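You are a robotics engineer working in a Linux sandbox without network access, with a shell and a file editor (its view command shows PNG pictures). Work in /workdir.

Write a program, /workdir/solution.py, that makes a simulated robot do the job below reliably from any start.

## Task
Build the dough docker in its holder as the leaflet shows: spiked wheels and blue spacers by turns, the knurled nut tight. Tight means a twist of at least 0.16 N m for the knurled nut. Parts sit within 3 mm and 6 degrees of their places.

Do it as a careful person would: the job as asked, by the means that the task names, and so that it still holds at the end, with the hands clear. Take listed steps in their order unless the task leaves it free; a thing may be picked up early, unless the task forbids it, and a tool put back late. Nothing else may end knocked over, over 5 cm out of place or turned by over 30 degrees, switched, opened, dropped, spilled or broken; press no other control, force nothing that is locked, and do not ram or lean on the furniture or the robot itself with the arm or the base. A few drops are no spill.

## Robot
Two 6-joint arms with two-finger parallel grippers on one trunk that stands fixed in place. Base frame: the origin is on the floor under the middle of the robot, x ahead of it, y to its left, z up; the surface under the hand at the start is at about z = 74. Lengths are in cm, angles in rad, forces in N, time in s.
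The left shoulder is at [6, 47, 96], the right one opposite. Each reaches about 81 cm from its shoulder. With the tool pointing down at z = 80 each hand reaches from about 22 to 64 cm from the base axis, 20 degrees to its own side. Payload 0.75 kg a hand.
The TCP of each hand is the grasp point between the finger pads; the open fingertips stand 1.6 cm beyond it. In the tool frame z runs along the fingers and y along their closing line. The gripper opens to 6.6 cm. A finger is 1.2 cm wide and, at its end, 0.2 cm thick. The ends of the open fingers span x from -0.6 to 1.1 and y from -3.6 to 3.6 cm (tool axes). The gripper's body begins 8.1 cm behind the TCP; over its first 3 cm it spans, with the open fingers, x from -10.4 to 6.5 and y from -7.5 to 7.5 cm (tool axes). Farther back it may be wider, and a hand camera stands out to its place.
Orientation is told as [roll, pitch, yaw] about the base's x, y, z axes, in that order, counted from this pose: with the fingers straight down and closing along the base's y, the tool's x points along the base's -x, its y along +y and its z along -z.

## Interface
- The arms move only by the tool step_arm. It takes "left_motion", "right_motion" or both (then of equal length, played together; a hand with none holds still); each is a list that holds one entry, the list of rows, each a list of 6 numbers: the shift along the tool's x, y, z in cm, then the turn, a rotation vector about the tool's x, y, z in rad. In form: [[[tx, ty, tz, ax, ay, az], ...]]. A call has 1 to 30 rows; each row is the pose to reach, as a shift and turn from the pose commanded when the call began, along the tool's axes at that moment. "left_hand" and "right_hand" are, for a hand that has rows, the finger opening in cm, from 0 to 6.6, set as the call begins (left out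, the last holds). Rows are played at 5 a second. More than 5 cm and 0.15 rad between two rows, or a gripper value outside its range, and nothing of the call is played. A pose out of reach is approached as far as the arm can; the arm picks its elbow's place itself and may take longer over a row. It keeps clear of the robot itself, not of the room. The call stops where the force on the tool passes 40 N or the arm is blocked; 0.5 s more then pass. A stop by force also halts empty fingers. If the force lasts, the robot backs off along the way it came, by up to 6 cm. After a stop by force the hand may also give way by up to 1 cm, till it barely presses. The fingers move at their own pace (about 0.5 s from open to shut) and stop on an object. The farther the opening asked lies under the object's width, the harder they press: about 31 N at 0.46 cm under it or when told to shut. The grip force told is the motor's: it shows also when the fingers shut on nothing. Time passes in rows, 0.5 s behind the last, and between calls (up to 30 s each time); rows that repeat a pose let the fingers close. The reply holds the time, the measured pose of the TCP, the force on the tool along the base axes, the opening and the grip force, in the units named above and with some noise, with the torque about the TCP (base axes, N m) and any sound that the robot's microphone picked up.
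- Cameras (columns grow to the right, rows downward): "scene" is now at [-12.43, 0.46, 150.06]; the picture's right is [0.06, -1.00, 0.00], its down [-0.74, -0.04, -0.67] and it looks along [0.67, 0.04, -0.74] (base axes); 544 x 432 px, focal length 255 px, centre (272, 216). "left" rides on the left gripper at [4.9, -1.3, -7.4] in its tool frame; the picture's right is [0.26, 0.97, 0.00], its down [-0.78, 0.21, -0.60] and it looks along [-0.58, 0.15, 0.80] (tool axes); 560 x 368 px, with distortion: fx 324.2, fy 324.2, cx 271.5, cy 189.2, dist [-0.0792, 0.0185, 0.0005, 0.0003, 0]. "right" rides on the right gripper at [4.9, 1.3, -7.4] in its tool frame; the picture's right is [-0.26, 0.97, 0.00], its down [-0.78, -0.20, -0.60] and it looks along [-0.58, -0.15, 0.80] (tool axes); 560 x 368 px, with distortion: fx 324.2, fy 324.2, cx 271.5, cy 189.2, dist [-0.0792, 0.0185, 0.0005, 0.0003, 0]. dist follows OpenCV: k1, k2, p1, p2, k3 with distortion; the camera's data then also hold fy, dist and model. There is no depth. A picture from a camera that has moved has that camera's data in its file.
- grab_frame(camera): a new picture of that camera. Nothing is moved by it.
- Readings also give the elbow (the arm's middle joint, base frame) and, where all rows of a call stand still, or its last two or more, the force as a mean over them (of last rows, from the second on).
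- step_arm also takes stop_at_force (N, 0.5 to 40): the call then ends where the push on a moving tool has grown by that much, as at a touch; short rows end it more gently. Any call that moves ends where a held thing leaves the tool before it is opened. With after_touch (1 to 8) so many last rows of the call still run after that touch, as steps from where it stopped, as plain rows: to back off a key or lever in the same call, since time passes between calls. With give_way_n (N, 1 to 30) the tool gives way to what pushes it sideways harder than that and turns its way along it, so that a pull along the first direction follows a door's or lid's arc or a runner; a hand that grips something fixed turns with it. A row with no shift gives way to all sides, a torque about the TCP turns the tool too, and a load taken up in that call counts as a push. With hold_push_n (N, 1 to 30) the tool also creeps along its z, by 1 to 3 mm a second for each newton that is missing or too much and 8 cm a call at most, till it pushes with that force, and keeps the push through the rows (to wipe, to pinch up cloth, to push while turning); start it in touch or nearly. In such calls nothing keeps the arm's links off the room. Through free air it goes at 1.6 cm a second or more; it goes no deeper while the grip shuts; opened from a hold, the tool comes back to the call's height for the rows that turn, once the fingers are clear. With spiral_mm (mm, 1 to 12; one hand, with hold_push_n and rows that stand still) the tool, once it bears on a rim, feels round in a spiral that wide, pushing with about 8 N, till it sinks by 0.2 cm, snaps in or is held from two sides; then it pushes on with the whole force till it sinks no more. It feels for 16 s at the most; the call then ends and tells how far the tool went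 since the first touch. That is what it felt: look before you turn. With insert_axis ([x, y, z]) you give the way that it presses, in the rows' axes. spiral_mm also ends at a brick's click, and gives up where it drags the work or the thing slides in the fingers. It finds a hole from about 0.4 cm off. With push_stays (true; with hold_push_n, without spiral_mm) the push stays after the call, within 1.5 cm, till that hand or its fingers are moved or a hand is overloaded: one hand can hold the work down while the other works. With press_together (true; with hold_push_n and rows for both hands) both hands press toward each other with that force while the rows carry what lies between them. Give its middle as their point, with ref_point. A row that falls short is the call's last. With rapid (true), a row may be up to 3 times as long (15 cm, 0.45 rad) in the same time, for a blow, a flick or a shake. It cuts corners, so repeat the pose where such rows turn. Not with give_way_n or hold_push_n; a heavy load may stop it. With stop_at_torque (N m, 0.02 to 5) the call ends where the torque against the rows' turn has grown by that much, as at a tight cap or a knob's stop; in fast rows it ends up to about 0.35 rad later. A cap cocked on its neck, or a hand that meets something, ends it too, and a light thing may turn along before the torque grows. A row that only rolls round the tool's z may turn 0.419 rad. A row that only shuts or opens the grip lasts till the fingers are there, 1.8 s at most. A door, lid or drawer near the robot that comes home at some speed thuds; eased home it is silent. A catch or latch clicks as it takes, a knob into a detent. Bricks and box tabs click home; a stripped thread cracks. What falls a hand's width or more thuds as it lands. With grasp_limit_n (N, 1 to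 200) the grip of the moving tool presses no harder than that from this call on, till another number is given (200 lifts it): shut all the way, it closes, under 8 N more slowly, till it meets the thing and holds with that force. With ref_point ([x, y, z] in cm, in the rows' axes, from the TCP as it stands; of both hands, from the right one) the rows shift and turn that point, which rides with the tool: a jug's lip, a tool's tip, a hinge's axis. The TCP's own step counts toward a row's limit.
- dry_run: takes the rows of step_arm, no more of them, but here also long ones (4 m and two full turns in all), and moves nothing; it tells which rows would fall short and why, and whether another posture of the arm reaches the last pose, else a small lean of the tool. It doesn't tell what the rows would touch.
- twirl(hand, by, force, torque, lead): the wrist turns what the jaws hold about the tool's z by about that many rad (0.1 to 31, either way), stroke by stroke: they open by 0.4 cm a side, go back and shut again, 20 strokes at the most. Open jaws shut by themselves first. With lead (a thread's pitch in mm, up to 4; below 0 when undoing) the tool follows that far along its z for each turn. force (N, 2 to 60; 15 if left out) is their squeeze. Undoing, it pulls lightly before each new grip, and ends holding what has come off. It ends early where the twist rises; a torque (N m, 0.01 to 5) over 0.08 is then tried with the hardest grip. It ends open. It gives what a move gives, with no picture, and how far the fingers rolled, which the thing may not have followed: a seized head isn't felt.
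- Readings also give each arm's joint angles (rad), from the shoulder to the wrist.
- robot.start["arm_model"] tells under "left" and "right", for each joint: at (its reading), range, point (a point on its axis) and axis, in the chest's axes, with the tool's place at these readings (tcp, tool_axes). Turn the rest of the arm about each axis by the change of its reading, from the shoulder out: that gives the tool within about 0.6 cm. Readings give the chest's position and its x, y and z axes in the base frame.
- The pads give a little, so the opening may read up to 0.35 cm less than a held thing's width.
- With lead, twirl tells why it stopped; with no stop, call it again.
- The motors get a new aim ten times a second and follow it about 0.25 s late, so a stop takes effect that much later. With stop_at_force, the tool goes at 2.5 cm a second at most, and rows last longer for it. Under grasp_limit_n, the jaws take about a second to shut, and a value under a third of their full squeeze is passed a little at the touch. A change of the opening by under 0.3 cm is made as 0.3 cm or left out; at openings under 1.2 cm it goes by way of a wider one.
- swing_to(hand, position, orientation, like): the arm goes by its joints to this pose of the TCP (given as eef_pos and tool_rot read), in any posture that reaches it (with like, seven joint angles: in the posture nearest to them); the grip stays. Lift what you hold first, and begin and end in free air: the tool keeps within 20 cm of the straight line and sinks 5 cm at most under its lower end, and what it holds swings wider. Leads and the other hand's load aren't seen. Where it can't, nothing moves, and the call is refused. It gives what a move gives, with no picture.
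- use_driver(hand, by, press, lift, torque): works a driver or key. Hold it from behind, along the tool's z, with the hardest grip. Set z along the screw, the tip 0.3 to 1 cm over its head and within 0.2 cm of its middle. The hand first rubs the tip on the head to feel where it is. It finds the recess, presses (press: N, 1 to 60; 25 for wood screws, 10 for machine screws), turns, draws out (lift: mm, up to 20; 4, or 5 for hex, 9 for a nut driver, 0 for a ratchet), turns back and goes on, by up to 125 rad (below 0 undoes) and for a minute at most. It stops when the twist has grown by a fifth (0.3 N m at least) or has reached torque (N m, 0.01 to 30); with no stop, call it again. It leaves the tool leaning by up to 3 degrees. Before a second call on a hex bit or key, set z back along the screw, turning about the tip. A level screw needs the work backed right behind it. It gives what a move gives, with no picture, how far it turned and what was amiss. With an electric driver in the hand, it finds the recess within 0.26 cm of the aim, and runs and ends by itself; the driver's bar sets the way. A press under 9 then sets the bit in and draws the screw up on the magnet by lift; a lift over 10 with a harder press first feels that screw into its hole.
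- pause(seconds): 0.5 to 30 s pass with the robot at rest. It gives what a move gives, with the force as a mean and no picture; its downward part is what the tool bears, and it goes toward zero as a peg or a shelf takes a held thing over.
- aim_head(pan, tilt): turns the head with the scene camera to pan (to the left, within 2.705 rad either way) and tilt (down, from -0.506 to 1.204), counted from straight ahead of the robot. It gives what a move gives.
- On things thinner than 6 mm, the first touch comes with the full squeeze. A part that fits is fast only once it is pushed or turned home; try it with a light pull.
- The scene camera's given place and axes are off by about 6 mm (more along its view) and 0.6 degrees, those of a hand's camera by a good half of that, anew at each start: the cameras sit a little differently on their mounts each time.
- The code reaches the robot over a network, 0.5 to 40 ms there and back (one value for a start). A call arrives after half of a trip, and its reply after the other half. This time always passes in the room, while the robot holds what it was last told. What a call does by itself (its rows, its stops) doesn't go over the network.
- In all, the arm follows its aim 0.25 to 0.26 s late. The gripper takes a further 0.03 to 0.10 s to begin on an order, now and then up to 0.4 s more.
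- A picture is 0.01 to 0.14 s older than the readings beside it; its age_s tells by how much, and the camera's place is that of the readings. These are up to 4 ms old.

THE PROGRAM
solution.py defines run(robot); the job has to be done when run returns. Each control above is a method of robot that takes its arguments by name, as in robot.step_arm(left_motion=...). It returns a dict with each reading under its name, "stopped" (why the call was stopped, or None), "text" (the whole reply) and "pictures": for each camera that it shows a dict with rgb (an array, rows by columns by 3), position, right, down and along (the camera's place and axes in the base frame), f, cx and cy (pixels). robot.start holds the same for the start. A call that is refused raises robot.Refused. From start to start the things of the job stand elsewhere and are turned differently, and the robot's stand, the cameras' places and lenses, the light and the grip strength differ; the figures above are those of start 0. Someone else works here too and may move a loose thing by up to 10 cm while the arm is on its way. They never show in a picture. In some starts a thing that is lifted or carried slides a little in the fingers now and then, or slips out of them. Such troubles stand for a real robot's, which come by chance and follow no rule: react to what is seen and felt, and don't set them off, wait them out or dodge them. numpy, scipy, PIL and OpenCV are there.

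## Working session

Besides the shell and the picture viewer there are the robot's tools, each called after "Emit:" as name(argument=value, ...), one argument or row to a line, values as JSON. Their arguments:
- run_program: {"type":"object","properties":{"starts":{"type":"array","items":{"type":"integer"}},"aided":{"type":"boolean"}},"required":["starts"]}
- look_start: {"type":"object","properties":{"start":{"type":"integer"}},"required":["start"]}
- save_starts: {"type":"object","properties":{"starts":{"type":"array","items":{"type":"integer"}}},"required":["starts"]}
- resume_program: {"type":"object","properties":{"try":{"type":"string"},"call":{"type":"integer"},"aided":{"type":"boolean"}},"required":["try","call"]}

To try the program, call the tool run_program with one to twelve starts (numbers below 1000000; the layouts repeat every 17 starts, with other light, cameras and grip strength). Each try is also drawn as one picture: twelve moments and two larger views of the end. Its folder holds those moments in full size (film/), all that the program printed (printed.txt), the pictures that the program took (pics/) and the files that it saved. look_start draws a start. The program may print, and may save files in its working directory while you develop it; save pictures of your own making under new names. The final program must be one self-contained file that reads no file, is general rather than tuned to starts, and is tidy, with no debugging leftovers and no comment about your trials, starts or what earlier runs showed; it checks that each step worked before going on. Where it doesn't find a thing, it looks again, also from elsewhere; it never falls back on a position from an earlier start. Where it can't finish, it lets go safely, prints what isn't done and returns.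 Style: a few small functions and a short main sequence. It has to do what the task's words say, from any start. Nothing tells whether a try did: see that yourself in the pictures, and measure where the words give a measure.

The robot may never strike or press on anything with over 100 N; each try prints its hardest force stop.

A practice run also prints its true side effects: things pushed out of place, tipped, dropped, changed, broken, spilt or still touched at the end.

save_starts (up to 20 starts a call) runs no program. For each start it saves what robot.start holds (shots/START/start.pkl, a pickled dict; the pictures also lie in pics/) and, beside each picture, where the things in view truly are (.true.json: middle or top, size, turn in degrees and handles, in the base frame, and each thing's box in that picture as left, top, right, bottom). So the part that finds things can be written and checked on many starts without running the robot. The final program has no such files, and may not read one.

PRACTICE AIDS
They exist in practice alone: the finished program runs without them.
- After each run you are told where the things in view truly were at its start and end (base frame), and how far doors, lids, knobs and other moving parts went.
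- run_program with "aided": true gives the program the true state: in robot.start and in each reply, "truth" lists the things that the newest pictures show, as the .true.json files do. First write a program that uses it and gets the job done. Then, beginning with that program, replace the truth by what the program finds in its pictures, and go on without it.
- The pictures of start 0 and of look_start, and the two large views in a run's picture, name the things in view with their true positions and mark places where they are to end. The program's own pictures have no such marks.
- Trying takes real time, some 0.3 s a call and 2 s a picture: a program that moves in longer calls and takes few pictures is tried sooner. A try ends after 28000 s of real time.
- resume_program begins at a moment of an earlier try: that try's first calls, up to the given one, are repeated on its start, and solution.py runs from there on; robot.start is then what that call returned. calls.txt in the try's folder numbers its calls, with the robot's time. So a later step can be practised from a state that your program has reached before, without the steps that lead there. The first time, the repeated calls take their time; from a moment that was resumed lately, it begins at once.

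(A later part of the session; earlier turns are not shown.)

```bash
cd /workdir; cat tools/vis0.py; cat tools/m.py; cat /tmp/summ.py; python3 /tmp/summ.py
```

```text
import sys; sys.path.insert(0,'/workdir/tools')
from kin import *
def campose(pic):
    R=np.c_[pic['right'],pic['down'],pic['along']]; U,_,V=np.linalg.svd(R); return np.array(pic['position'],float),U@V
def proj(pic,Pc):
    x=Pc[...,:2]/Pc[...,2:]; 
    if 'dist' in pic:
        k1,k2,p1,p2,_=pic['dist']; r2=(x*x).sum(-1,keepdims=True); a,b=x[...,:1],x[...,1:]
        x=x*(1+k1*r2+k2*r2*r2)+np.concatenate([2*p1*a*b+p2*(r2+2*a*a),p1*(r2+2*b*b)+2*p2*a*b],-1)
    return x*pic['f']+[pic['cx'],pic['cy']]
def ray(pic,uv):
    K=np.array([[pic['f'],0,pic['cx']],[0,pic['f'],pic['cy']],[0,0,1]])
    x=cv2.undistortPoints(np.array(uv,float).reshape(-1,1,2),K,np.array(pic.get('dist',np.zeros(5)),float)).reshape(-1,2)
    return np.c_[x,np.ones(len(x))]
def circle(c,r,n=48):
    a=np.arange(n+1)*2*np.pi/n; return np.array(c)+r*np.c_[np.cos(a),np.sin(a),0*a]
def seg(a,b,n=20): return np.linspace(a,b,n)
def draw(im,uv,sc,col=(0,0,255)):
    cv2.polylines(im,[np.round(((uv+.5)*sc-.5)*16).astype(np.int32)],False,col,1,cv2.LINE_AA,4)
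def big(pic,sc): return cv2.resize(pic['rgb'][:,:,::-1],None,fx=sc,fy=sc,interpolation=cv2.INTER_CUBIC)
def tile(ims,cols):
    H=max(i.shape[0] for i in ims);W=max(i.shape[1] for i in ims)
    ims=[cv2.copyMakeBorder(i,0,H-i.shape[0],0,W-i.shape[1],0) for i in ims]
    while len(ims)%cols: ims.append(ims[0]*0)
    return np.vstack([np.hstack(ims[i:i+cols]) for i in range(0,len(ims),cols)])
from scipy.optimize import least_squares
def feats(pic):
    a=cv2.GaussianBlur(pic['rgb'].astype(np.float32),(0,0),0.7)
    return a
def samp(img,uv):
    uv=uv.astype(np.float32); return cv2.remap(img,uv[...,0],uv[...,1],cv2.INTER_LINEAR,borderMode=cv2.BORDER_REPLICATE)
def hull_samples(P,step_fn,px=6):
    "P camera-frame vertices -> (i,j,t) along silhouette"
    x=(P[:,:2]/P[:,2:]*324).astype(np.float32)
    idx=cv2.convexHull(x,returnPoints=False,clockwise=False)[:,0]
    out=[]
    for i,j in zip(idx,np.roll(idx,-1)):
        n=int(min(60,max(1,np.linalg.norm(x[i]-x[j])/px)))
        for t in (np.arange(n)+.5)/n:
            t=t*P[i,2]/(t*P[i,2]+(1-t)*P[j,2]); out.append((i,j,t))
    o=np.array(out); return o[:,0].astype(int),o[:,1].astype(int),o[:,2:]
def search(img,uv,n,L,score,sig=None):
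    t=np.arange(-L-1,L+1.01,0.5)
    prof=samp(img,uv[:,None]+t[None,:,None]*n[:,None])
    s=score(prof[:,:-4],prof[:,4:]); tt=t[2:-2]
    k=np.argmax(s*np.exp(-0.5*(tt/(sig or L))**2),1); k=np.clip(k,2,len(tt)-3); r=np.arange(len(k))
    for _ in range(2):
        k=np.clip(k+(s[r,k+1]>s[r,k])-(s[r,k-1]>s[r,k]).astype(int),2,len(tt)-3)
    a,b,c=s[r,k-2],s[r,k],s[r,k+2]
    d=np.clip((a-c)/(2*np.minimum(a-2*b+c,-1e-6)),-1,1)
    return tt[k]+d,b
def nominal(side):
    s=1 if side=='right' else -1
    R=np.c_[[-0.256*s,0.9665,0.001],[-0.776,-0.206*s,-0.597],[-0.577,-0.153*s,0.802]]; U,_,V=np.linalg.svd(R)
    return np.array([4.86,1.3*s,-7.4]),U@V
def box(x0,x1,y0,y1,z0,z1): return np.array([[x,y,z] for x in(x0,x1) for y in(y0,y1) for z in(z0,z1)],float)
def outline(pic,P,px=5):
    i,j,t=hull_samples(P,None,px); Q=P[i]*(1-t)+P[j]*t
    uv=proj(pic,Q); T=proj(pic,Q+(P[j]-P[i])*1e-3)-uv; T/=np.linalg.norm(T,axis=1)[:,None]+1e-12
    return i,j,t,uv,np.c_[T[:,1],-T[:,0]]
import sys,cv2,numpy as np
# usage: m.py out cols scale rot files...
out,cols,sc,rot=sys.argv[1],int(sys.argv[2]),float(sys.argv[3]),int(sys.argv[4])
ims=[]
for f in sys.argv[5:]:
    im=cv2.imread(f)
    if rot: im=im[::-1,::-1].copy()
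    im=cv2.resize(im,None,fx=sc,fy=sc,interpolation=cv2.INTER_CUBIC if sc>=1 else cv2.INTER_AREA)
    cv2.putText(im,f.split('/')[-1][:-4],(5,16),0,.5,(0,0,255),1)
    ims.append(im)
H=max(i.shape[0] for i in ims);W=max(i.shape[1] for i in ims)
ims=[cv2.copyMakeBorder(i,0,H-i.shape[0],0,W-i.shape[1],0) for i in ims]
while len(ims)%cols: ims.append(ims[0]*0)
cv2.imwrite(out,np.vstack([np.hstack(ims[i:i+cols]) for i in range(0,len(ims),cols)]))
import json,glob,pickle
for s in range(17):
    th={}
    for f in glob.glob(f'shots/{s}/pics/*.true.json'):
        for t in json.load(open(f))['things']:
            th[(t['name'],tuple(t['centre']))]=t
    d=pickle.load(open(f'shots/{s}/start.pkl','rb'))
    print('START',s,d['left_eef_pos'],d['right_eef_pos'],d['head pan, tilt'], d['pictures']['scene']['position'], d['pictures']['scene']['f'], d['pictures']['left']['f'],d['pictures']['right']['f'])
    for k in sorted(th):
        t=th[k]; print('   ',t['name'],t['centre'],t['size'],t['yaw'],t['tilt'],t['foot_top_z'], {a:b for a,b in t.items() if a not in('name','centre','size','yaw','tilt','foot_top_z','box')})
START 0 [36.28, 28.7, 105.5] [34.0, -9.0, 98.6] [0.056, 0.836] [-12.43   0.46 150.06] 254.9 324.2 324.2
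    docker frame [56.0, -24.2, 75.3] [20.1, 2.6, 16.0] -124.0 88 [73.8, 76.8] {}
    docker holder [58.9, 4.6, 79.4] [25.0, 10.0, 10.9] -112.0 0 [74.0, 84.9] {}
    knurled nut [39.5, -8.5, 74.7] [2.7, 2.7, 1.5] 46.0 0 [74.0, 75.5] {}
    spiked wheel [35.3, 38.9, 74.7] [5.6, 5.6, 1.4] -109.0 0 [74.0, 75.4] {}
    spiked wheel [42.8, 28.7, 74.7] [5.6, 5.6, 1.4] -82.0 0 [74.0, 75.4] {}
    spiked wheel [54.8, 30.5, 74.7] [5.6, 5.6, 1.4] -125.0 0 [74.0, 75.4] {}
    spiked wheel [65.5, 37.5, 74.7] [5.6, 5.6, 1.4] -98.0 0 [74.0, 75.4] {}
    spiked wheel [65.6, 25.5, 74.7] [5.6, 5.6, 1.4] 64.0 0 [74.0, 75.4] {}
    wheel spacer [40.9, 6.9, 74.5] [2.0, 2.0, 1.0] -101.0 0 [74.0, 75.0] {}
    wheel spacer [41.0, -3.9, 74.5] [2.0, 2.0, 1.0] 90.0 0 [74.0, 75.0] {}
    wheel spacer [41.4, 11.1, 74.5] [2.0, 2.0, 1.0] 54.0 0 [74.0, 75.0] {}
    wheel spacer [44.9, -8.0, 74.5] [2.0, 2.0, 1.0] 65.0 0 [74.0, 75.0] {}
START 1 [34.27, 8.5, 101.78] [44.35, -26.76, 98.47] [-0.218, 1.157] [-14.7   -1.33 147.73] 243.8 324.2 324.2
    docker frame [34.9, -36.1, 75.3] [20.1, 2.6, 16.0] -81.0 88 [73.8, 76.8] {}
    docker holder [38.9, -4.6, 79.4] [25.0, 10.0, 10.9] 100.0 0 [74.0, 84.9] {}
    knurled nut [24.8, -20.4, 74.7] [2.7, 2.7, 1.5] -111.0 0 [74.0, 75.5] {}
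    leaflet [68.6, 8.0, 87.3] [42.0, 19.3, 26.5] -97.0 0 [74.0, 100.5] {}
    spiked wheel [22.4, 12.5, 74.7] [5.6, 5.6, 1.4] -29.0 0 [74.0, 75.4] {}
    spiked wheel [22.5, 23.7, 74.7] [5.6, 5.6, 1.4] 83.0 0 [74.0, 75.4] {}
    spiked wheel [35.1, 15.6, 74.7] [5.6, 5.6, 1.4] 93.0 0 [74.0, 75.4] {}
    spiked wheel [44.0, 35.1, 74.7] [5.6, 5.6, 1.4] 46.0 0 [74.0, 75.4] {}
    spiked wheel [44.9, 17.5, 74.7] [5.6, 5.6, 1.4] 101.0 0 [74.0, 75.4] {}
    wheel spacer [27.7, 5.2, 74.5] [2.0, 2.0, 1.0] -3.0 0 [74.0, 75.0] {}
    wheel spacer [28.2, -6.2, 74.5] [2.0, 2.0, 1.0] -13.0 0 [74.0, 75.0] {}
START 2 [37.92, 25.01, 106.52] [28.67, -2.88, 105.34] [0.138, 0.876] [-12.72   1.11 149.74] 210.5 324.2 324.2
    docker frame [38.9, -25.7, 75.3] [20.1, 2.6, 16.0] -72.0 88 [73.8, 76.8] {}
    docker holder [38.0, 1.0, 79.4] [25.0, 10.0, 10.9] -90.0 0 [74.0, 84.9] {}
    leaflet [66.0, 4.4, 87.3] [42.0, 19.3, 26.5] -98.0 0 [74.0, 100.5] {}
    spiked wheel [22.1, 18.2, 74.7] [5.6, 5.6, 1.4] -170.0 0 [74.0, 75.4] {}
    spiked wheel [22.9, 39.4, 74.7] [5.6, 5.6, 1.4] 151.0 0 [74.0, 75.4] {}
    spiked wheel [35.4, 20.7, 74.7] [5.6, 5.6, 1.4] 63.0 0 [74.0, 75.4] {}
    spiked wheel [48.3, 15.5, 74.7] [5.6, 5.6, 1.4] -60.0 0 [74.0, 75.4] {}
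    spiked wheel [53.1, 35.1, 74.7] [5.6, 5.6, 1.4] -101.0 0 [74.0, 75.4] {}
START 3 [33.34, 11.66, 100.49] [34.9, -22.92, 106.2] [0.035, 0.827] [-12.37   0.29 150.13] 224.3 324.2 324.2
    docker frame [40.4, -38.8, 75.3] [20.1, 2.6, 16.0] -102.0 88 [73.8, 76.8] {}
    docker holder [53.6, -9.9, 79.4] [25.0, 10.0, 10.9] -76.0 0 [74.0, 84.9] {}
    knurled nut [37.7, -15.9, 74.7] [2.7, 2.7, 1.5] -160.0 0 [74.0, 75.5] {}
    spiked wheel [34.0, 17.4, 74.7] [5.6, 5.6, 1.4] 102.0 0 [74.0, 75.4] {}
    spiked wheel [42.3, 9.0, 74.7] [5.6, 5.6, 1.4] -81.0 0 [74.0, 75.4] {}
    spiked wheel [45.2, 37.8, 74.7] [5.6, 5.6, 1.4] 153.0 0 [74.0, 75.4] {}
    spiked wheel [46.2, 26.6, 74.7] [5.6, 5.6, 1.4] 84.0 0 [74.0, 75.4] {}
    spiked wheel [55.9, 15.8, 74.7] [5.6, 5.6, 1.4] 20.0 0 [74.0, 75.4] {}
    wheel spacer [36.1, -4.7, 74.5] [2.0, 2.0, 1.0] 169.0 0 [74.0, 75.0] {}
    wheel spacer [41.2, 0.7, 74.5] [2.0, 2.0, 1.0] -55.0 0 [74.0, 75.0] {}
    wheel spacer [42.1, -8.6, 74.5] [2.0, 2.0, 1.0] 89.0 0 [74.0, 75.0] {}
START 4 [36.75, 19.9, 99.69] [27.47, -9.01, 108.2] [-0.056, 0.932] [-13.    -0.42 149.29] 223.8 324.2 324.2
    docker frame [55.0, -29.3, 75.3] [20.1, 2.6, 16.0] -118.0 88 [73.8, 76.8] {}
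    docker holder [56.6, 2.1, 79.4] [25.0, 10.0, 10.9] -104.0 0 [74.0, 84.9] {}
    knurled nut [42.4, -10.8, 74.7] [2.7, 2.7, 1.5] 154.0 0 [74.0, 75.5] {}
    spiked wheel [43.9, 32.0, 74.7] [5.6, 5.6, 1.4] -91.0 0 [74.0, 75.4] {}
    spiked wheel [44.8, 24.2, 74.7] [5.6, 5.6, 1.4] 177.0 0 [74.0, 75.4] {}
    spiked wheel [52.4, 21.7, 74.7] [5.6, 5.6, 1.4] 12.0 0 [74.0, 75.4] {}
    spiked wheel [53.5, 39.1, 74.7] [5.6, 5.6, 1.4] 63.0 0 [74.0, 75.4] {}
    spiked wheel [62.8, 27.3, 74.7] [5.6, 5.6, 1.4] -16.0 0 [74.0, 75.4] {}
    wheel spacer [35.2, 1.0, 74.5] [2.0, 2.0, 1.0] -151.0 0 [74.0, 75.0] {}
    wheel spacer [36.8, 7.9, 74.5] [2.0, 2.0, 1.0] 20.0 0 [74.0, 75.0] {}
    wheel spacer [44.1, -5.2, 74.5] [2.0, 2.0, 1.0] 159.0 0 [74.0, 75.0] {}
    wheel spacer [53.2, -14.0, 74.5] [2.0, 2.0, 1.0] -4.0 0 [74.0, 75.0] {}
START 5 [33.07, 12.6, 104.36] [27.05, -10.19, 107.11] [-0.047, 0.974] [-13.25  -0.35 148.98] 275.2 324.2 324.2
    docker frame [34.9, -34.2, 75.3] [20.1, 2.6, 16.0] -77.0 88 [73.8, 76.8] {}
    docker holder [46.2, -6.5, 79.4] [25.0, 10.0, 10.9] -94.0 0 [74.0, 84.9] {}
    knurled nut [36.4, -1.4, 74.7] [2.7, 2.7, 1.5] 136.0 0 [74.0, 75.5] {}
    leaflet [66.4, -7.1, 87.3] [42.0, 19.3, 26.5] -99.0 0 [74.0, 100.5] {}
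    spiked wheel [28.6, 10.9, 74.7] [5.6, 5.6, 1.4] 150.0 0 [74.0, 75.4] {}
    spiked wheel [29.4, 25.1, 74.7] [5.6, 5.6, 1.4] -179.0 0 [74.0, 75.4] {}
    spiked wheel [34.3, 37.4, 74.7] [5.6, 5.6, 1.4] 162.0 0 [74.0, 75.4] {}
    spiked wheel [39.9, 12.9, 74.7] [5.6, 5.6, 1.4] -126.0 0 [74.0, 75.4] {}
    spiked wheel [47.4, 23.8, 74.7] [5.6, 5.6, 1.4] 103.0 0 [74.0, 75.4] {}
    wheel spacer [27.8, -10.3, 74.5] [2.0, 2.0, 1.0] -98.0 0 [74.0, 75.0] {}
    wheel spacer [36.8, 5.7, 74.5] [2.0, 2.0, 1.0] -6.0 0 [74.0, 75.0] {}
    wheel spacer [37.3, -14.1, 74.5] [2.0, 2.0, 1.0] -16.0 0 [74.0, 75.0] {}
START 6 [33.31, 11.85, 98.48] [30.91, -17.13, 104.87] [0.075, 0.817] [-12.34   0.63 150.23] 223.5 324.2 324.2
    docker frame [60.1, -34.6, 75.3] [20.1, 2.6, 16.0] -102.0 88 [73.8, 76.8] {}
    docker holder [59.5, -5.9, 79.4] [25.0, 10.0, 10.9] -100.0 0 [74.0, 84.9] {}
    knurled nut [39.3, -21.2, 74.7] [2.7, 2.7, 1.5] 120.0 0 [74.0, 75.5] {}
    spiked wheel [37.5, 32.7, 74.7] [5.6, 5.6, 1.4] 141.0 0 [74.0, 75.4] {}
    spiked wheel [39.1, 17.2, 74.7] [5.6, 5.6, 1.4] -89.0 0 [74.0, 75.4] {}
    spiked wheel [50.1, 28.8, 74.7] [5.6, 5.6, 1.4] -74.0 0 [74.0, 75.4] {}
    spiked wheel [54.7, 17.2, 74.7] [5.6, 5.6, 1.4] 155.0 0 [74.0, 75.4] {}
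    spiked wheel [67.6, 22.2, 74.7] [5.6, 5.6, 1.4] -90.0 0 [74.0, 75.4] {}
    wheel spacer [39.3, -14.3, 74.5] [2.0, 2.0, 1.0] -162.0 0 [74.0, 75.0] {}
    wheel spacer [41.3, 3.1, 74.5] [2.0, 2.0, 1.0] 60.0 0 [74.0, 75.0] {}
    wheel spacer [48.2, -9.3, 74.5] [2.0, 2.0, 1.0] -115.0 0 [74.0, 75.0] {}
START 7 [39.11, 21.42, 99.77] [32.83, -12.87, 103.41] [-0.068, 1.148] [-14.42  -0.43 147.61] 206.8 324.2 324.2
    docker frame [35.9, -29.6, 75.3] [20.1, 2.6, 16.0] -98.0 88 [73.8, 76.8] {}
    docker holder [44.3, -0.9, 79.4] [25.0, 10.0, 10.9] -94.0 0 [74.0, 84.9] {}
    knurled nut [30.3, 0.8, 74.7] [2.7, 2.7, 1.5] 18.0 0 [74.0, 75.5] {}
    spiked wheel [30.1, 39.7, 74.7] [5.6, 5.6, 1.4] 137.0 0 [74.0, 75.4] {}
    spiked wheel [35.3, 24.8, 74.7] [5.6, 5.6, 1.4] -51.0 0 [74.0, 75.4] {}
    spiked wheel [45.5, 23.0, 74.7] [5.6, 5.6, 1.4] 105.0 0 [74.0, 75.4] {}
    spiked wheel [50.8, 39.4, 74.7] [5.6, 5.6, 1.4] 121.0 0 [74.0, 75.4] {}
    spiked wheel [55.3, 9.4, 74.7] [5.6, 5.6, 1.4] -102.0 0 [74.0, 75.4] {}
    wheel spacer [33.8, -4.6, 74.5] [2.0, 2.0, 1.0] -170.0 0 [74.0, 75.0] {}
START 8 [33.64, 10.61, 100.71] [36.95, -29.13, 99.72] [-0.093, 0.846] [-12.51  -0.76 149.98] 229.7 324.2 324.2
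    docker frame [41.4, -38.5, 75.3] [20.1, 2.6, 16.0] -71.0 88 [73.8, 76.8] {}
    docker holder [42.4, -10.3, 79.4] [25.0, 10.0, 10.9] -93.0 0 [74.0, 84.9] {}
    leaflet [65.9, -1.1, 87.3] [42.0, 19.3, 26.5] -108.0 0 [74.0, 100.5] {}
    spiked wheel [23.7, 13.0, 74.7] [5.6, 5.6, 1.4] 166.0 0 [74.0, 75.4] {}
    spiked wheel [34.9, 25.2, 74.7] [5.6, 5.6, 1.4] 168.0 0 [74.0, 75.4] {}
    spiked wheel [35.9, 13.7, 74.7] [5.6, 5.6, 1.4] -57.0 0 [74.0, 75.4] {}
    spiked wheel [43.7, 22.9, 74.7] [5.6, 5.6, 1.4] -105.0 0 [74.0, 75.4] {}
    spiked wheel [44.9, 10.7, 74.7] [5.6, 5.6, 1.4] 174.0 0 [74.0, 75.4] {}
START 9 [37.17, 19.04, 100.72] [34.01, -9.15, 100.4] [0.164, 0.883] [-12.79   1.3  149.68] 276.0 324.2 324.2
    docker frame [55.9, -19.3, 75.3] [20.1, 2.6, 16.0] -89.0 88 [73.8, 76.8] {}
    docker holder [51.4, 3.2, 79.4] [25.0, 10.0, 10.9] -2.0 0 [74.0, 84.9] {}
    knurled nut [41.2, -16.8, 74.7] [2.7, 2.7, 1.5] 7.0 0 [74.0, 75.5] {}
    spiked wheel [32.2, 20.4, 74.7] [5.6, 5.6, 1.4] 97.0 0 [74.0, 75.4] {}
    spiked wheel [35.1, 34.5, 74.7] [5.6, 5.6, 1.4] 156.0 0 [74.0, 75.4] {}
    spiked wheel [44.5, 16.0, 74.7] [5.6, 5.6, 1.4] -104.0 0 [74.0, 75.4] {}
    spiked wheel [53.2, 27.4, 74.7] [5.6, 5.6, 1.4] 12.0 0 [74.0, 75.4] {}
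    spiked wheel [53.8, 14.8, 74.7] [5.6, 5.6, 1.4] 61.0 0 [74.0, 75.4] {}
    wheel spacer [27.9, 0.5, 74.5] [2.0, 2.0, 1.0] -89.0 0 [74.0, 75.0] {}
    wheel spacer [30.4, 8.5, 74.5] [2.0, 2.0, 1.0] -74.0 0 [74.0, 75.0] {}
    wheel spacer [34.1, 0.1, 74.5] [2.0, 2.0, 1.0] -3.0 0 [74.0, 75.0] {}
    wheel spacer [44.5, -7.2, 74.5] [2.0, 2.0, 1.0] -81.0 0 [74.0, 75.0] {}
START 10 [33.89, 9.99, 104.5] [34.27, -23.93, 106.4] [-0.051, 1.033] [-13.66  -0.36 148.54] 212.8 324.2 324.2
    docker frame [40.6, -38.4, 75.3] [20.1, 2.6, 16.0] -90.0 88 [73.8, 76.8] {}
    docker holder [47.6, -9.7, 79.4] [25.0, 10.0, 10.9] 71.0 0 [74.0, 84.9] {}
    knurled nut [24.2, -30.7, 74.7] [2.7, 2.7, 1.5] -90.0 0 [74.0, 75.5] {}
    spiked wheel [25.3, 13.8, 74.7] [5.6, 5.6, 1.4] -105.0 0 [74.0, 75.4] {}
    spiked wheel [34.6, 23.4, 74.7] [5.6, 5.6, 1.4] -113.0 0 [74.0, 75.4] {}
    spiked wheel [39.6, 12.9, 74.7] [5.6, 5.6, 1.4] -141.0 0 [74.0, 75.4] {}
    spiked wheel [45.0, 26.6, 74.7] [5.6, 5.6, 1.4] 120.0 0 [74.0, 75.4] {}
    spiked wheel [53.1, 13.0, 74.7] [5.6, 5.6, 1.4] -168.0 0 [74.0, 75.4] {}
    wheel spacer [34.1, -9.5, 74.5] [2.0, 2.0, 1.0] -86.0 0 [74.0, 75.0] {}
    wheel spacer [35.7, -21.2, 74.5] [2.0, 2.0, 1.0] -123.0 0 [74.0, 75.0] {}
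START 11 [37.08, 26.68, 106.88] [34.62, -5.87, 96.15] [-0.073, 0.857] [-12.56  -0.6  149.89] 241.8 324.2 324.2
    docker frame [38.2, -28.3, 75.3] [20.1, 2.6, 16.0] -105.0 88 [73.8, 76.8] {}
    docker holder [51.3, -1.0, 79.4] [25.0, 10.0, 10.9] 112.0 0 [74.0, 84.9] {}
    knurled nut [29.8, -10.0, 74.7] [2.7, 2.7, 1.5] -89.0 0 [74.0, 75.5] {}
    leaflet [76.8, 5.5, 87.3] [42.0, 19.3, 26.5] -94.0 0 [74.0, 100.5] {}
    spiked wheel [32.3, 20.2, 74.7] [5.6, 5.6, 1.4] 69.0 0 [74.0, 75.4] {}
    spiked wheel [32.7, 35.6, 74.7] [5.6, 5.6, 1.4] 2.0 0 [74.0, 75.4] {}
    spiked wheel [44.8, 43.8, 74.7] [5.6, 5.6, 1.4] -95.0 0 [74.0, 75.4] {}
    spiked wheel [52.9, 26.6, 74.7] [5.6, 5.6, 1.4] -96.0 0 [74.0, 75.4] {}
    spiked wheel [54.7, 17.8, 74.7] [5.6, 5.6, 1.4] -105.0 0 [74.0, 75.4] {}
    wheel spacer [37.6, 0.9, 74.5] [2.0, 2.0, 1.0] 74.0 0 [74.0, 75.0] {}
START 12 [38.39, 16.41, 98.18] [32.52, -13.58, 98.96] [-0.047, 0.749] [-11.98  -0.41 150.81] 254.1 324.2 324.2
    docker frame [48.6, -35.1, 75.3] [20.1, 2.6, 16.0] -85.0 88 [73.8, 76.8] {}
    docker holder [51.4, -6.5, 79.4] [25.0, 10.0, 10.9] -90.0 0 [74.0, 84.9] {}
    knurled nut [30.8, -25.3, 74.7] [2.7, 2.7, 1.5] -118.0 0 [74.0, 75.5] {}
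    spiked wheel [33.7, 15.6, 74.7] [5.6, 5.6, 1.4] -175.0 0 [74.0, 75.4] {}
    spiked wheel [37.4, 23.6, 74.7] [5.6, 5.6, 1.4] -93.0 0 [74.0, 75.4] {}
    spiked wheel [42.2, 13.8, 74.7] [5.6, 5.6, 1.4] 53.0 0 [74.0, 75.4] {}
    spiked wheel [45.9, 32.7, 74.7] [5.6, 5.6, 1.4] 69.0 0 [74.0, 75.4] {}
    spiked wheel [55.7, 16.2, 74.7] [5.6, 5.6, 1.4] 128.0 0 [74.0, 75.4] {}
    wheel spacer [29.4, -2.0, 74.5] [2.0, 2.0, 1.0] 39.0 0 [74.0, 75.0] {}
    wheel spacer [29.6, 7.1, 74.5] [2.0, 2.0, 1.0] -57.0 0 [74.0, 75.0] {}
    wheel spacer [34.9, 3.6, 74.5] [2.0, 2.0, 1.0] 86.0 0 [74.0, 75.0] {}
    wheel spacer [41.5, -14.9, 74.5] [2.0, 2.0, 1.0] 104.0 0 [74.0, 75.0] {}
START 13 [32.0, 15.11, 105.55] [34.28, -8.04, 98.54] [0.052, 1.077] [-13.97   0.37 148.24] 271.9 324.2 324.2
    docker frame [39.3, -29.7, 75.3] [20.1, 2.6, 16.0] -96.0 88 [73.8, 76.8] {}
    docker holder [38.3, 0.1, 79.4] [25.0, 10.0, 10.9] 91.0 0 [74.0, 84.9] {}
    leaflet [61.8, 11.0, 87.3] [42.0, 19.3, 26.5] -88.0 0 [74.0, 100.5] {}
    spiked wheel [23.9, 31.8, 74.7] [5.6, 5.6, 1.4] 72.0 0 [74.0, 75.4] {}
    spiked wheel [28.3, 18.6, 74.7] [5.6, 5.6, 1.4] -91.0 0 [74.0, 75.4] {}
    spiked wheel [36.0, 17.7, 74.7] [5.6, 5.6, 1.4] -18.0 0 [74.0, 75.4] {}
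    spiked wheel [40.7, 32.5, 74.7] [5.6, 5.6, 1.4] 88.0 0 [74.0, 75.4] {}
    spiked wheel [45.1, 20.0, 74.7] [5.6, 5.6, 1.4] -44.0 0 [74.0, 75.4] {}
    wheel spacer [25.0, 2.9, 74.5] [2.0, 2.0, 1.0] -176.0 0 [74.0, 75.0] {}
    wheel spacer [25.8, 12.4, 74.5] [2.0, 2.0, 1.0] 88.0 0 [74.0, 75.0] {}
    wheel spacer [29.4, -14.0, 74.5] [2.0, 2.0, 1.0] -58.0 0 [74.0, 75.0] {}
START 14 [33.86, 9.98, 102.96] [37.66, -17.93, 100.72] [-0.258, 1.058] [-14.05  -1.75 148.37] 239.3 324.2 324.2
    docker frame [30.7, -39.1, 75.3] [20.1, 2.6, 16.0] -125.0 88 [73.8, 76.8] {}
    docker holder [43.4, -9.5, 79.4] [25.0, 10.0, 10.9] 105.0 0 [74.0, 84.9] {}
    knurled nut [24.8, -16.9, 74.7] [2.7, 2.7, 1.5] 100.0 0 [74.0, 75.5] {}
    leaflet [70.0, -5.1, 87.3] [42.0, 19.3, 26.5] -93.0 0 [74.0, 100.5] {}
    spiked wheel [28.5, 13.3, 74.7] [5.6, 5.6, 1.4] -71.0 0 [74.0, 75.4] {}
    spiked wheel [31.5, 31.4, 74.7] [5.6, 5.6, 1.4] -19.0 0 [74.0, 75.4] {}
    spiked wheel [37.5, 11.7, 74.7] [5.6, 5.6, 1.4] 12.0 0 [74.0, 75.4] {}
    spiked wheel [44.9, 32.2, 74.7] [5.6, 5.6, 1.4] 98.0 0 [74.0, 75.4] {}
    spiked wheel [50.8, 16.7, 74.7] [5.6, 5.6, 1.4] 148.0 0 [74.0, 75.4] {}
START 15 [34.35, 7.95, 98.3] [37.5, -18.31, 101.53] [0.051, 0.831] [-12.4    0.43 150.11] 216.3 324.2 324.2
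    docker frame [41.8, -32.7, 75.3] [20.1, 2.6, 16.0] -74.0 88 [73.8, 76.8] {}
    docker holder [46.9, -8.3, 79.4] [25.0, 10.0, 10.9] -150.0 0 [74.0, 84.9] {}
    leaflet [76.2, -12.0, 87.3] [42.0, 19.3, 26.5] -97.0 0 [74.0, 100.5] {}
    spiked wheel [27.4, 27.5, 74.7] [5.6, 5.6, 1.4] -72.0 0 [74.0, 75.4] {}
    spiked wheel [31.2, 16.6, 74.7] [5.6, 5.6, 1.4] 143.0 0 [74.0, 75.4] {}
    spiked wheel [43.2, 11.0, 74.7] [5.6, 5.6, 1.4] -76.0 0 [74.0, 75.4] {}
    spiked wheel [52.5, 19.3, 74.7] [5.6, 5.6, 1.4] -76.0 0 [74.0, 75.4] {}
    spiked wheel [57.8, 9.4, 74.7] [5.6, 5.6, 1.4] 123.0 0 [74.0, 75.4] {}
START 16 [34.86, 5.3, 99.36] [33.62, -24.89, 108.18] [0.065, 1.089] [-14.07   0.43 148.16] 209.9 324.2 324.2
    docker frame [55.2, -38.3, 75.3] [20.1, 2.6, 16.0] -107.0 88 [73.8, 76.8] {}
    docker holder [50.1, -10.2, 79.4] [25.0, 10.0, 10.9] -77.0 0 [74.0, 84.9] {}
    knurled nut [34.1, -12.9, 74.7] [2.7, 2.7, 1.5] 149.0 0 [74.0, 75.5] {}
    spiked wheel [29.9, 32.6, 74.7] [5.6, 5.6, 1.4] -96.0 0 [74.0, 75.4] {}
    spiked wheel [34.8, 12.3, 74.7] [5.6, 5.6, 1.4] 96.0 0 [74.0, 75.4] {}
    spiked wheel [39.2, 21.3, 74.7] [5.6, 5.6, 1.4] 164.0 0 [74.0, 75.4] {}
    spiked wheel [42.7, 10.8, 74.7] [5.6, 5.6, 1.4] -6.0 0 [74.0, 75.4] {}
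    spiked wheel [54.2, 10.2, 74.7] [5.6, 5.6, 1.4] 112.0 0 [74.0, 75.4] {}
    wheel spacer [30.7, -18.3, 74.5] [2.0, 2.0, 1.0] -69.0 0 [74.0, 75.0] {}
    wheel spacer [38.5, -18.9, 74.5] [2.0, 2.0, 1.0] 132.0 0 [74.0, 75.0] {}
    wheel spacer [38.8, -8.9, 74.5] [2.0, 2.0, 1.0] 100.0 0 [74.0, 75.0] {}
```

```bash
cd /workdir; cat /tmp/fing.py; echo ------; cat /tmp/hold.py; echo -----; cat /tmp/err.py; echo ----; cat solution.py | tail -60; ls runs/003_start1 runs/003_start1/pics runs/004_start1/pics runs/005_start1/pics
```

```text
import sys; sys.path.insert(0,'tools')
from vis0 import *
data=[]
for ci,s in enumerate((2,13)):
    for e in pickle.load(open(f'runs/011_start{s}/log.pkl','rb')):
        if e['kind']=='pic' and e['tag'][0]=='open':
            o=e['r'][e['side']+'_opening']
            pic=e['pic']; p,R=campose(pic); tp=np.array(e['r'][e['side']+'_eef_pos']); tR=rpy(e['r'][e['side']+'_tool_rot'])
            print(s,e['side'],e['tag'][1],o,tR.T@(p-tp))
            if e['tag'][1]>0.5: data.append((ci*2+(e['side']=='right'),o,pic,feats(pic),e['side']))
def nominal(side):
    s=1 if side=='right' else -1
    R=np.c_[[-0.256*s,0.9665,0.001],[-0.776,-0.206*s,-0.597],[-0.577,-0.153*s,0.802]]; U,_,V=np.linalg.svd(R)
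    return np.array([4.86,1.3*s,-7.4]),U@V
def finger(m,o,sg):
    hw,th,y0,xa,xb,yi,yo,xo=m
    P=np.array([[hw,y0,1.6],[-hw,y0,1.6],[hw,y0+th,1.6],[-hw,y0+th,1.6],[xa,yi,-2],[-xb,yi,-2],[xo,yo,-2],[-xb,yo,-2]])
    return (P+[0,o/2,0])*[1,sg,1]
x=np.r_[0.4,0.15,0,1.5,1.5,0.1,1.5,1.5,np.zeros(24)]
def pts(x,d,sg):
    c,R=nominal(d[4]); k=8+6*d[0]
    return (finger(x[:8],d[1],sg)-c-x[k:k+3])@(R@rv(x[k+3:k+6]))
for L in (25,20,12,6,4,3,3):
    obs=[]
    for d in data:
        for sg in (1,-1):
            P=pts(x,d,sg); i,j,t=hull_samples(P,None,4); Q=P[i]*(1-t)+P[j]*t
            uv=proj(d[2],Q); T=proj(d[2],Q+(P[j]-P[i])*1e-3)-uv; T/=np.linalg.norm(T,axis=1)[:,None]; n=np.c_[T[:,1],-T[:,0]]
            z=finger(x[:8],d[1],sg)[:,2]; zz=z[i]*(1-t[:,0])+z[j]*t[:,0]
            k=(uv>5).all(1)&(uv<[555,363]).all(1)&(zz>-1.0)
            off,sc=search(d[3],uv[k],n[k],L,lambda a,b:(b-a)[...,1])
            g=sc>15
            obs.append((d,sg,i[k][g],j[k][g],t[k][g],(uv[k]+n[k]*off[:,None])[g],n[k][g]))
    def res(x):
        r=[]
        for d,sg,i,j,t,u,n in obs:
            P=pts(x,d,sg); r.append(((proj(d[2],P[i]*(1-t)+P[j]*t)-u)*n).sum(1))
        return np.r_[np.concatenate(r),(x[8:].reshape(4,6)/[.3,.3,.3,.005,.005,.005]).ravel()*2]
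    x=least_squares(res,x,loss='soft_l1',f_scale=L/8).x; print(L,np.median(abs(res(x))),x[:8])
print(x[8:].reshape(4,6))
ims=[]
for d in data[0:6:2]+data[18:24:2]:
    im=big(d[2],2)
    for o in obs:
        if o[0] is d:
            P=pts(x,d,o[1]); i,j,t=hull_samples(P,None,4)
            draw(im,proj(d[2],P[i]*(1-t)+P[j]*t),2)
    ims.append(im[100:560,200:800])
cv2.imwrite('v/a.png',tile(ims,3))
------
import sys; sys.path.insert(0,'tools')
from vis0 import *
import scipy.sparse as sp
data=[]
for s,H in ((2,(38,1,-90)),(13,(38.3,0.1,91))):
    log=[e for e in pickle.load(open(f'runs/010_start{s}/log.pkl','rb')) if e['kind']=='pic']
    for side in ('left','right'):
        es=[e for e in log if e['side']==side]
        g=np.sort([e['pic']['rgb'].mean(2) for e in es[:14]],0)[-2]
        dark=cv2.morphologyEx((g<85).astype(np.uint8),cv2.MORPH_OPEN,np.ones((7,7))); dark=cv2.dilate(dark,np.ones((11,11)))
        for e in es:
            f=feats(e['pic']); p,R=campose(e['pic']); HR=Rz(np.radians(H[2])); Hp=np.array([H[0],H[1],74])
            gr=f[...,1]-(f[...,0]+f[...,2])/2
            data.append(dict(s=s,side=side,e=e,pic=e['pic'],f=np.dstack([f.mean(2),gr]),mask=dark,p=HR.T@(p-Hp),R=HR.T@R,HR=HR,Hp=Hp))
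def model(m):
    t,sx,sz,R,r,fx0,fx1,fw,ft=m; b=0.06
    plate=np.vstack([box(-12.5,12.5,-5,5,b*2,t-b*2),box(-12.5+b*2,12.5-b*2,-5+b*2,5-b*2,0,t)])
    return [plate,box(fx0,fx1,-fw,fw,t,ft),circle([sx,0,sz],R,40)[:-1],circle([sx,0,sz],r,24)[:-1]]
m=np.array([1.0,-7.5,2.6,1.8,0.85,6,8.4,2.2,10.9])
for d in data:
    # coarse: rotation shift by correlation
    P=(model(m)[0]-d['p'])@d['R']; M=np.zeros((368,560),np.float32)
    i,j,t,uv,n=outline(d['pic'],P); cv2.fillPoly(M,[uv.astype(np.int32)],1)
    T=cv2.dilate(M,np.ones((21,21)))-2*M+cv2.erode(M,np.ones((21,21)))
    G=np.clip(d['f'][...,1]/(d['f'][...,0]+10)/0.1,0,1)*2-1; G[d['mask']>0]=0
    c=cv2.matchTemplate(cv2.copyMakeBorder(G,45,45,45,45,0),T,cv2.TM_CCORR); dy,dx=np.array(np.unravel_index(c.argmax(),c.shape))-45
    d['R']=d['R']@rv([dy/330,-dx/330,0])
def pts(m,d,v,k): return (model(m)[k]-d['p']-v[:3])@(d['R']@rv(v[3:]))
V=np.zeros((len(data),6))
for it,L in enumerate((14,10,7,5,4,3,3)):
    obs=[]
    for a,d in enumerate(data):
        polys=[]
        O=[outline(d['pic'],pts(m,d,V[a],k),5 if k<2 else 3) for k in range(4)]
        for k,(i,j,t,uv,n) in enumerate(O):
            good=(uv>6).all(1)&(uv<[554,362]).all(1); good[good]=d['mask'][uv[good,1].astype(int),uv[good,0].astype(int)]==0
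            if k!=1: good&=np.array([cv2.pointPolygonTest(O[1][3].astype(np.float32),tuple(map(float,u)),True)<-4 for u in uv])
            else: good&=np.array([cv2.pointPolygonTest(O[0][3].astype(np.float32),tuple(map(float,u)),True)<-4 for u in uv])
            if good.sum()<3: continue
            sc=[lambda a,b:(b-a)[...,1]*3,lambda a,b:(b-a)[...,1]*3,lambda a,b:(a-b)[...,0],lambda a,b:(b-a)[...,0]][k]
            off,s=search(d['f'],uv[good],n[good],L,sc); g=s>10
            obs.append((a,k,i[good][g],j[good][g],t[good][g],(uv[good]+n[good]*off[:,None])[g],n[good][g]))
    for rep in range(4):
        Hm=np.zeros((9,9));gm=np.zeros(9);store=[];allr=[]
        for a,d in enumerate(data):
            ob=[o for o in obs if o[0]==a]
            def res(x):
                M=model(x[:9]); r=[]
                for _,k,i,j,t,u,n in ob:
                    P=(M[k]-d['p']-x[9:12])@(d['R']@rv(x[12:])); r.append(((proj(d['pic'],P[i]*(1-t)+P[j]*t)-u)*n).sum(1))
                return np.concatenate(r)
            x=np.r_[m,V[a]]; r=res(x); J=np.array([(res(x+e*1e-5)-r)/1e-5 for e in np.eye(15)]).T
            w=1/(1+(r/(L/6))**2); H=J.T@(J*w[:,None]); g=J.T@(w*r); pr=(L/3/np.array([1,1,1,.05,.05,.05]))**2
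            Hv=np.linalg.inv(H[9:,9:]+np.diag(pr)); gv=g[9:]+pr*V[a]
            Hm+=H[:9,:9]-H[:9,9:]@Hv@H[9:,:9]; gm+=g[:9]-H[:9,9:]@Hv@gv; store.append((Hv,gv,H[9:,:9])); allr.append(r); d['sd']=np.sqrt(np.diag(Hv))*0.4
        dm=-np.linalg.solve(Hm,gm)*(it>0); m=m+dm
        for a,(Hv,gv,B) in enumerate(store): V[a]-=Hv@(gv+B@dm)
    print(L,np.median(abs(np.concatenate(allr))),m)
print(np.median([d['sd'] for d in data],0))
out=[];ims=[]
for a,d in enumerate(data):
    p=d['HR']@(d['p']+V[a,:3])+d['Hp']; R=d['HR']@d['R']@rv(V[a,3:]); out.append(dict(s=d['s'],side=d['side'],r=d['e']['r'],tag=d['e']['tag'],p=p,R=R,cam=campose(d['pic']),cmd=(d['e']['p'],d['e']['R'])))
    im=big(d['pic'],1)
    for k in range(4): draw(im,outline(d['pic'],pts(m,d,V[a],k))[3],1)
    if a%7==0: ims.append(im)
pickle.dump(out,open('/tmp/true.pkl','wb'))
cv2.imwrite('v/a.png',tile(ims[:9],3))
-----
import sys; sys.path.insert(0,'tools')
from vis0 import *
D=pickle.load(open('/tmp/true.pkl','rb'))
for s in (2,13):
  for side in('left','right'):
    ds=[d for d in D if d['s']==s and d['side']==side]
    c,C=nominal(side)
    print(s,side)
    for d in ds:
        tp=np.array(d['r'][side+'_eef_pos']); tR=rpy(d['r'][side+'_tool_rot']); q=ik(side,tp,tR); d['q']=q; d['tp']=tp; d['tR']=tR
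        Rt=d['R']@C.T; pt=d['p']-Rt@c
        if s==2: print('  ',np.round(q,2),'dp',np.round(pt-tp,2),'drot',np.round(np.degrees(Rot.from_matrix(Rt@tR.T).as_rotvec()),1),'dq',np.round(np.degrees(ik(side,pt,Rt)-q),1) if ik(side,pt,Rt) is not None else None)
    def resid(x,mode):
        r=[]
        for d in ds:
            if mode=='joint': p,R=fk(side,d['q']+x[6:12])
            if mode=='world': p,R=d['tp']+x[6:9],rv(x[9:12])@d['tR']
            if mode=='both': p,R=fk(side,d['q']+x[6:12]); p=p+x[12:15]; R=rv(x[15:18])@R
            r.append(np.r_[p+R@(c+x[:3])-d['p'],Rot.from_matrix(R@C@rv(x[3:6])@d['R'].T).as_rotvec()*30])
        return np.r_[np.ravel(r),x*np.r_[[.1]*3,[10]*3,[.01]*12]]
    for mode in('joint','world','both'):
        sol=least_squares(resid,np.zeros(18),args=(mode,),loss='soft_l1',f_scale=.2); r=sol.fun[:-18].reshape(-1,6)
        print(mode,np.round(np.sqrt((r**2).mean(0)),2),np.round(sol.x,3))
----
    pickle.dump(LOG,open('log.pkl','wb'))
class Arm:
    def __init__(s,robot,side):
        s.r=robot; s.side=side; s.last=robot.start
        s.p=np.array(robot.start[side+'_eef_pos'],float); s.R=rpy(robot.start[side+'_tool_rot'])
    def meas(s): return np.array(s.last[s.side+'_eef_pos']), rpy(s.last[s.side+'_tool_rot'])
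    def play(s,poses,hand=None,tag=None,**kw):
        rows=[[float(x) for x in np.r_[s.R.T@(p-s.p),Rot.from_matrix(s.R.T@R).as_rotvec()]] for p,R in poses]
        a={s.side+'_motion':[rows]}
        if hand is not None: a[s.side+'_hand']=hand
        s.last=s.r.step_arm(**a,**kw)
        s.p,s.R=poses[-1]
        LOG.append(dict(kind='move',side=s.side,p=s.p,R=s.R,tag=tag,r={k:v for k,v in s.last.items() if k not in('pictures','text')}))
        if 'out of reach' in s.last['text'] or s.last['stopped']:
            print('!!',s.last['stopped'],[l for l in s.last['text'].split('\n') if 'reach' in l]); s.p,s.R=s.meas()
        return s.last
    def go(s,p,R,hand=None,step=4.,hold=2,**kw):
        p=np.array(p,float); d=p-s.p; v=Rot.from_matrix(s.R.T@R).as_rotvec()
        n=max(1,int(np.ceil(max(np.linalg.norm(d)/step,np.linalg.norm(v)/0.14))))
        poses=[(s.p+d*(i+1)/n,s.R@rv(v*(i+1)/n)) for i in range(n)]
        poses+=[poses[-1]]*min(hold,30-n)
        return s.play(poses,hand,**kw)
    def goj(s,p,R,hand=None,hold=2,**kw):
        a=ik(s.side,s.p,s.R); b=ik(s.side,np.array(p,float),R)
        n=1
        while True:
            poses=[fk(s.side,a+(b-a)*i/n) for i in range(n+1)]
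            if all(np.linalg.norm(x[0]-y[0])<4.5 and Rot.from_matrix(x[1].T@y[1]).magnitude()<0.14 for x,y in zip(poses,poses[1:])): break
            n+=1
        poses=poses[1:]+[poses[-1]]*hold
        for i in range(0,len(poses),30): r=s.play(poses[i:i+30],hand,**kw)
        return r
    def pic(s,tag=None):
        r=s.r.grab_frame(camera=s.side)
        LOG.append(dict(kind='pic',side=s.side,tag=tag,pic=r['pictures'][s.side],truth=r.get('truth'),p=s.p,R=s.R,r={k:v for k,v in s.last.items() if k not in('pictures','text')}))
        return r['pictures'][s.side]
def lean(az,tilt,spin):
    "tool pointing down, tipped by tilt toward azimuth az, spun about its z"
    return Rz(az)@Ry(-tilt)@R0@Rz(spin)
def run(robot):
    L=Arm(robot,'left'); Rr=Arm(robot,'right')
    for A,y in ((L,1),(Rr,-1)):
        A.goj([40,48*y,86],rpy([0,0.25,-0.8*y]))
        for o in (6.6,5.5,4,2.7,2,1,0):
            A.go(A.p,A.R,hand=o,hold=4); A.pic(('open',o))
        A.go(A.p,A.R,hand=6.6,hold=4)
        A.goj([36,30*y,100],rpy([0,0,0]))
    if robot.start['left_eef_pos'][1]<20:
        for yaw in (0,1.57):
            L.goj([36,12,96],rpy([0,0,yaw]))
            Rr.goj([36,-14,103],lean(1.57,1.0,0.0)); Rr.pic('side')
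            robot.grab_frame(camera='scene')
        L.goj([36,30,100],rpy([0,0,0]))
        Rr.goj([32,-25,92],rpy([0,0.6,0.6])); Rr.pic('plate')
        Rr.goj([32,-25,86],rpy([0,0.2,2.6])); Rr.pic('plate')
        for x,z in ((22,80),(18,78),(16,78),(14,78),(20,90),(18,90)):
          for R in (rpy([0,0,0]),rpy([0,0,1.57]),lean(1.57,0.52,3.14)):
            p=np.array([x,-10,z]); d=Rr.R.T@(p-Rr.p); v=Rot.from_matrix(Rr.R.T@R).as_rotvec()
            print(x,z,robot.dry_run(right_motion=[[list(map(float,np.r_[d,v]))]])['text'][:250])
    save()
runs/003_start1:
calls.txt
film
film.png
pics
printed.txt
solution.py

runs/003_start1/pics:
000_left.json
000_left.png
000_right.json
000_right.png
000_scene.json
000_scene.png
003_scene.json
003_scene.png
005_right.json
005_right.png
007_right.json
007_right.png
009_right.json
009_right.png
012_right.json
012_right.png
014_right.json
014_right.png
016_right.json
016_right.png
019_right.json
019_right.png
021_right.json
021_right.png
024_right.json
024_right.png
026_right.json
026_right.png
028_right.json
028_right.png
031_right.json
031_right.png
033_left.json
033_left.png

runs/004_start1/pics:
000_left.json
000_left.png
000_right.json
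000_right.png
000_scene.json
000_scene.png
003_left.json
003_left.png
006_left.json
006_left.png
012_right.json
012_right.png
015_right.json
015_right.png
018_right.json
018_right.png
022_right.json
022_right.png
025_right.json
025_right.png
028_right.json
028_right.png
032_right.json
032_right.png
035_right.json
035_right.png
038_right.json
038_right.png
042_right.json
042_right.png
045_right.json
045_right.png

runs/005_start1/pics:
000_left.json
000_left.png
000_right.json
000_right.png
000_scene.json
000_scene.png
002_left.json
002_left.png
004_left.json
004_left.png
007_left.json
007_left.png
010_left.json
010_left.png
016_scene.json
016_scene.png
017_left.json
017_left.png
022_scene.json
022_scene.png
```

View /workdir/start0/pics/000_scene.png

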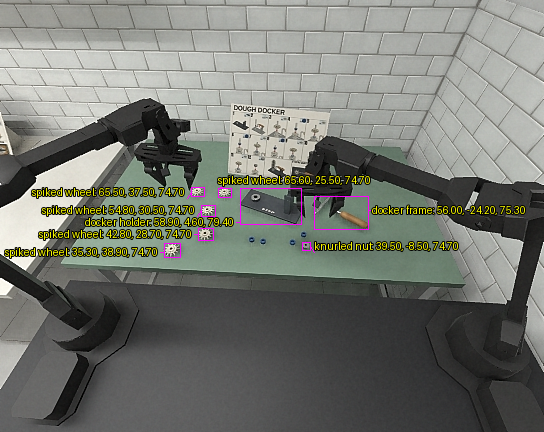

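```bash
cd /workdir; python3 tools/m.py v/a.png 3 1 1 runs/003_start1/pics/0{05,07,09,12,14,16,19,21,24,26,28,31}_right.png; python3 tools/m.py v/b.png 3 1 1 runs/004_start1/pics/0{03,06}_left.png runs/004_start1/pics/0{12,15,18,22,25,28,32,35,38,42}_right.png
```

```text
(no output)
```

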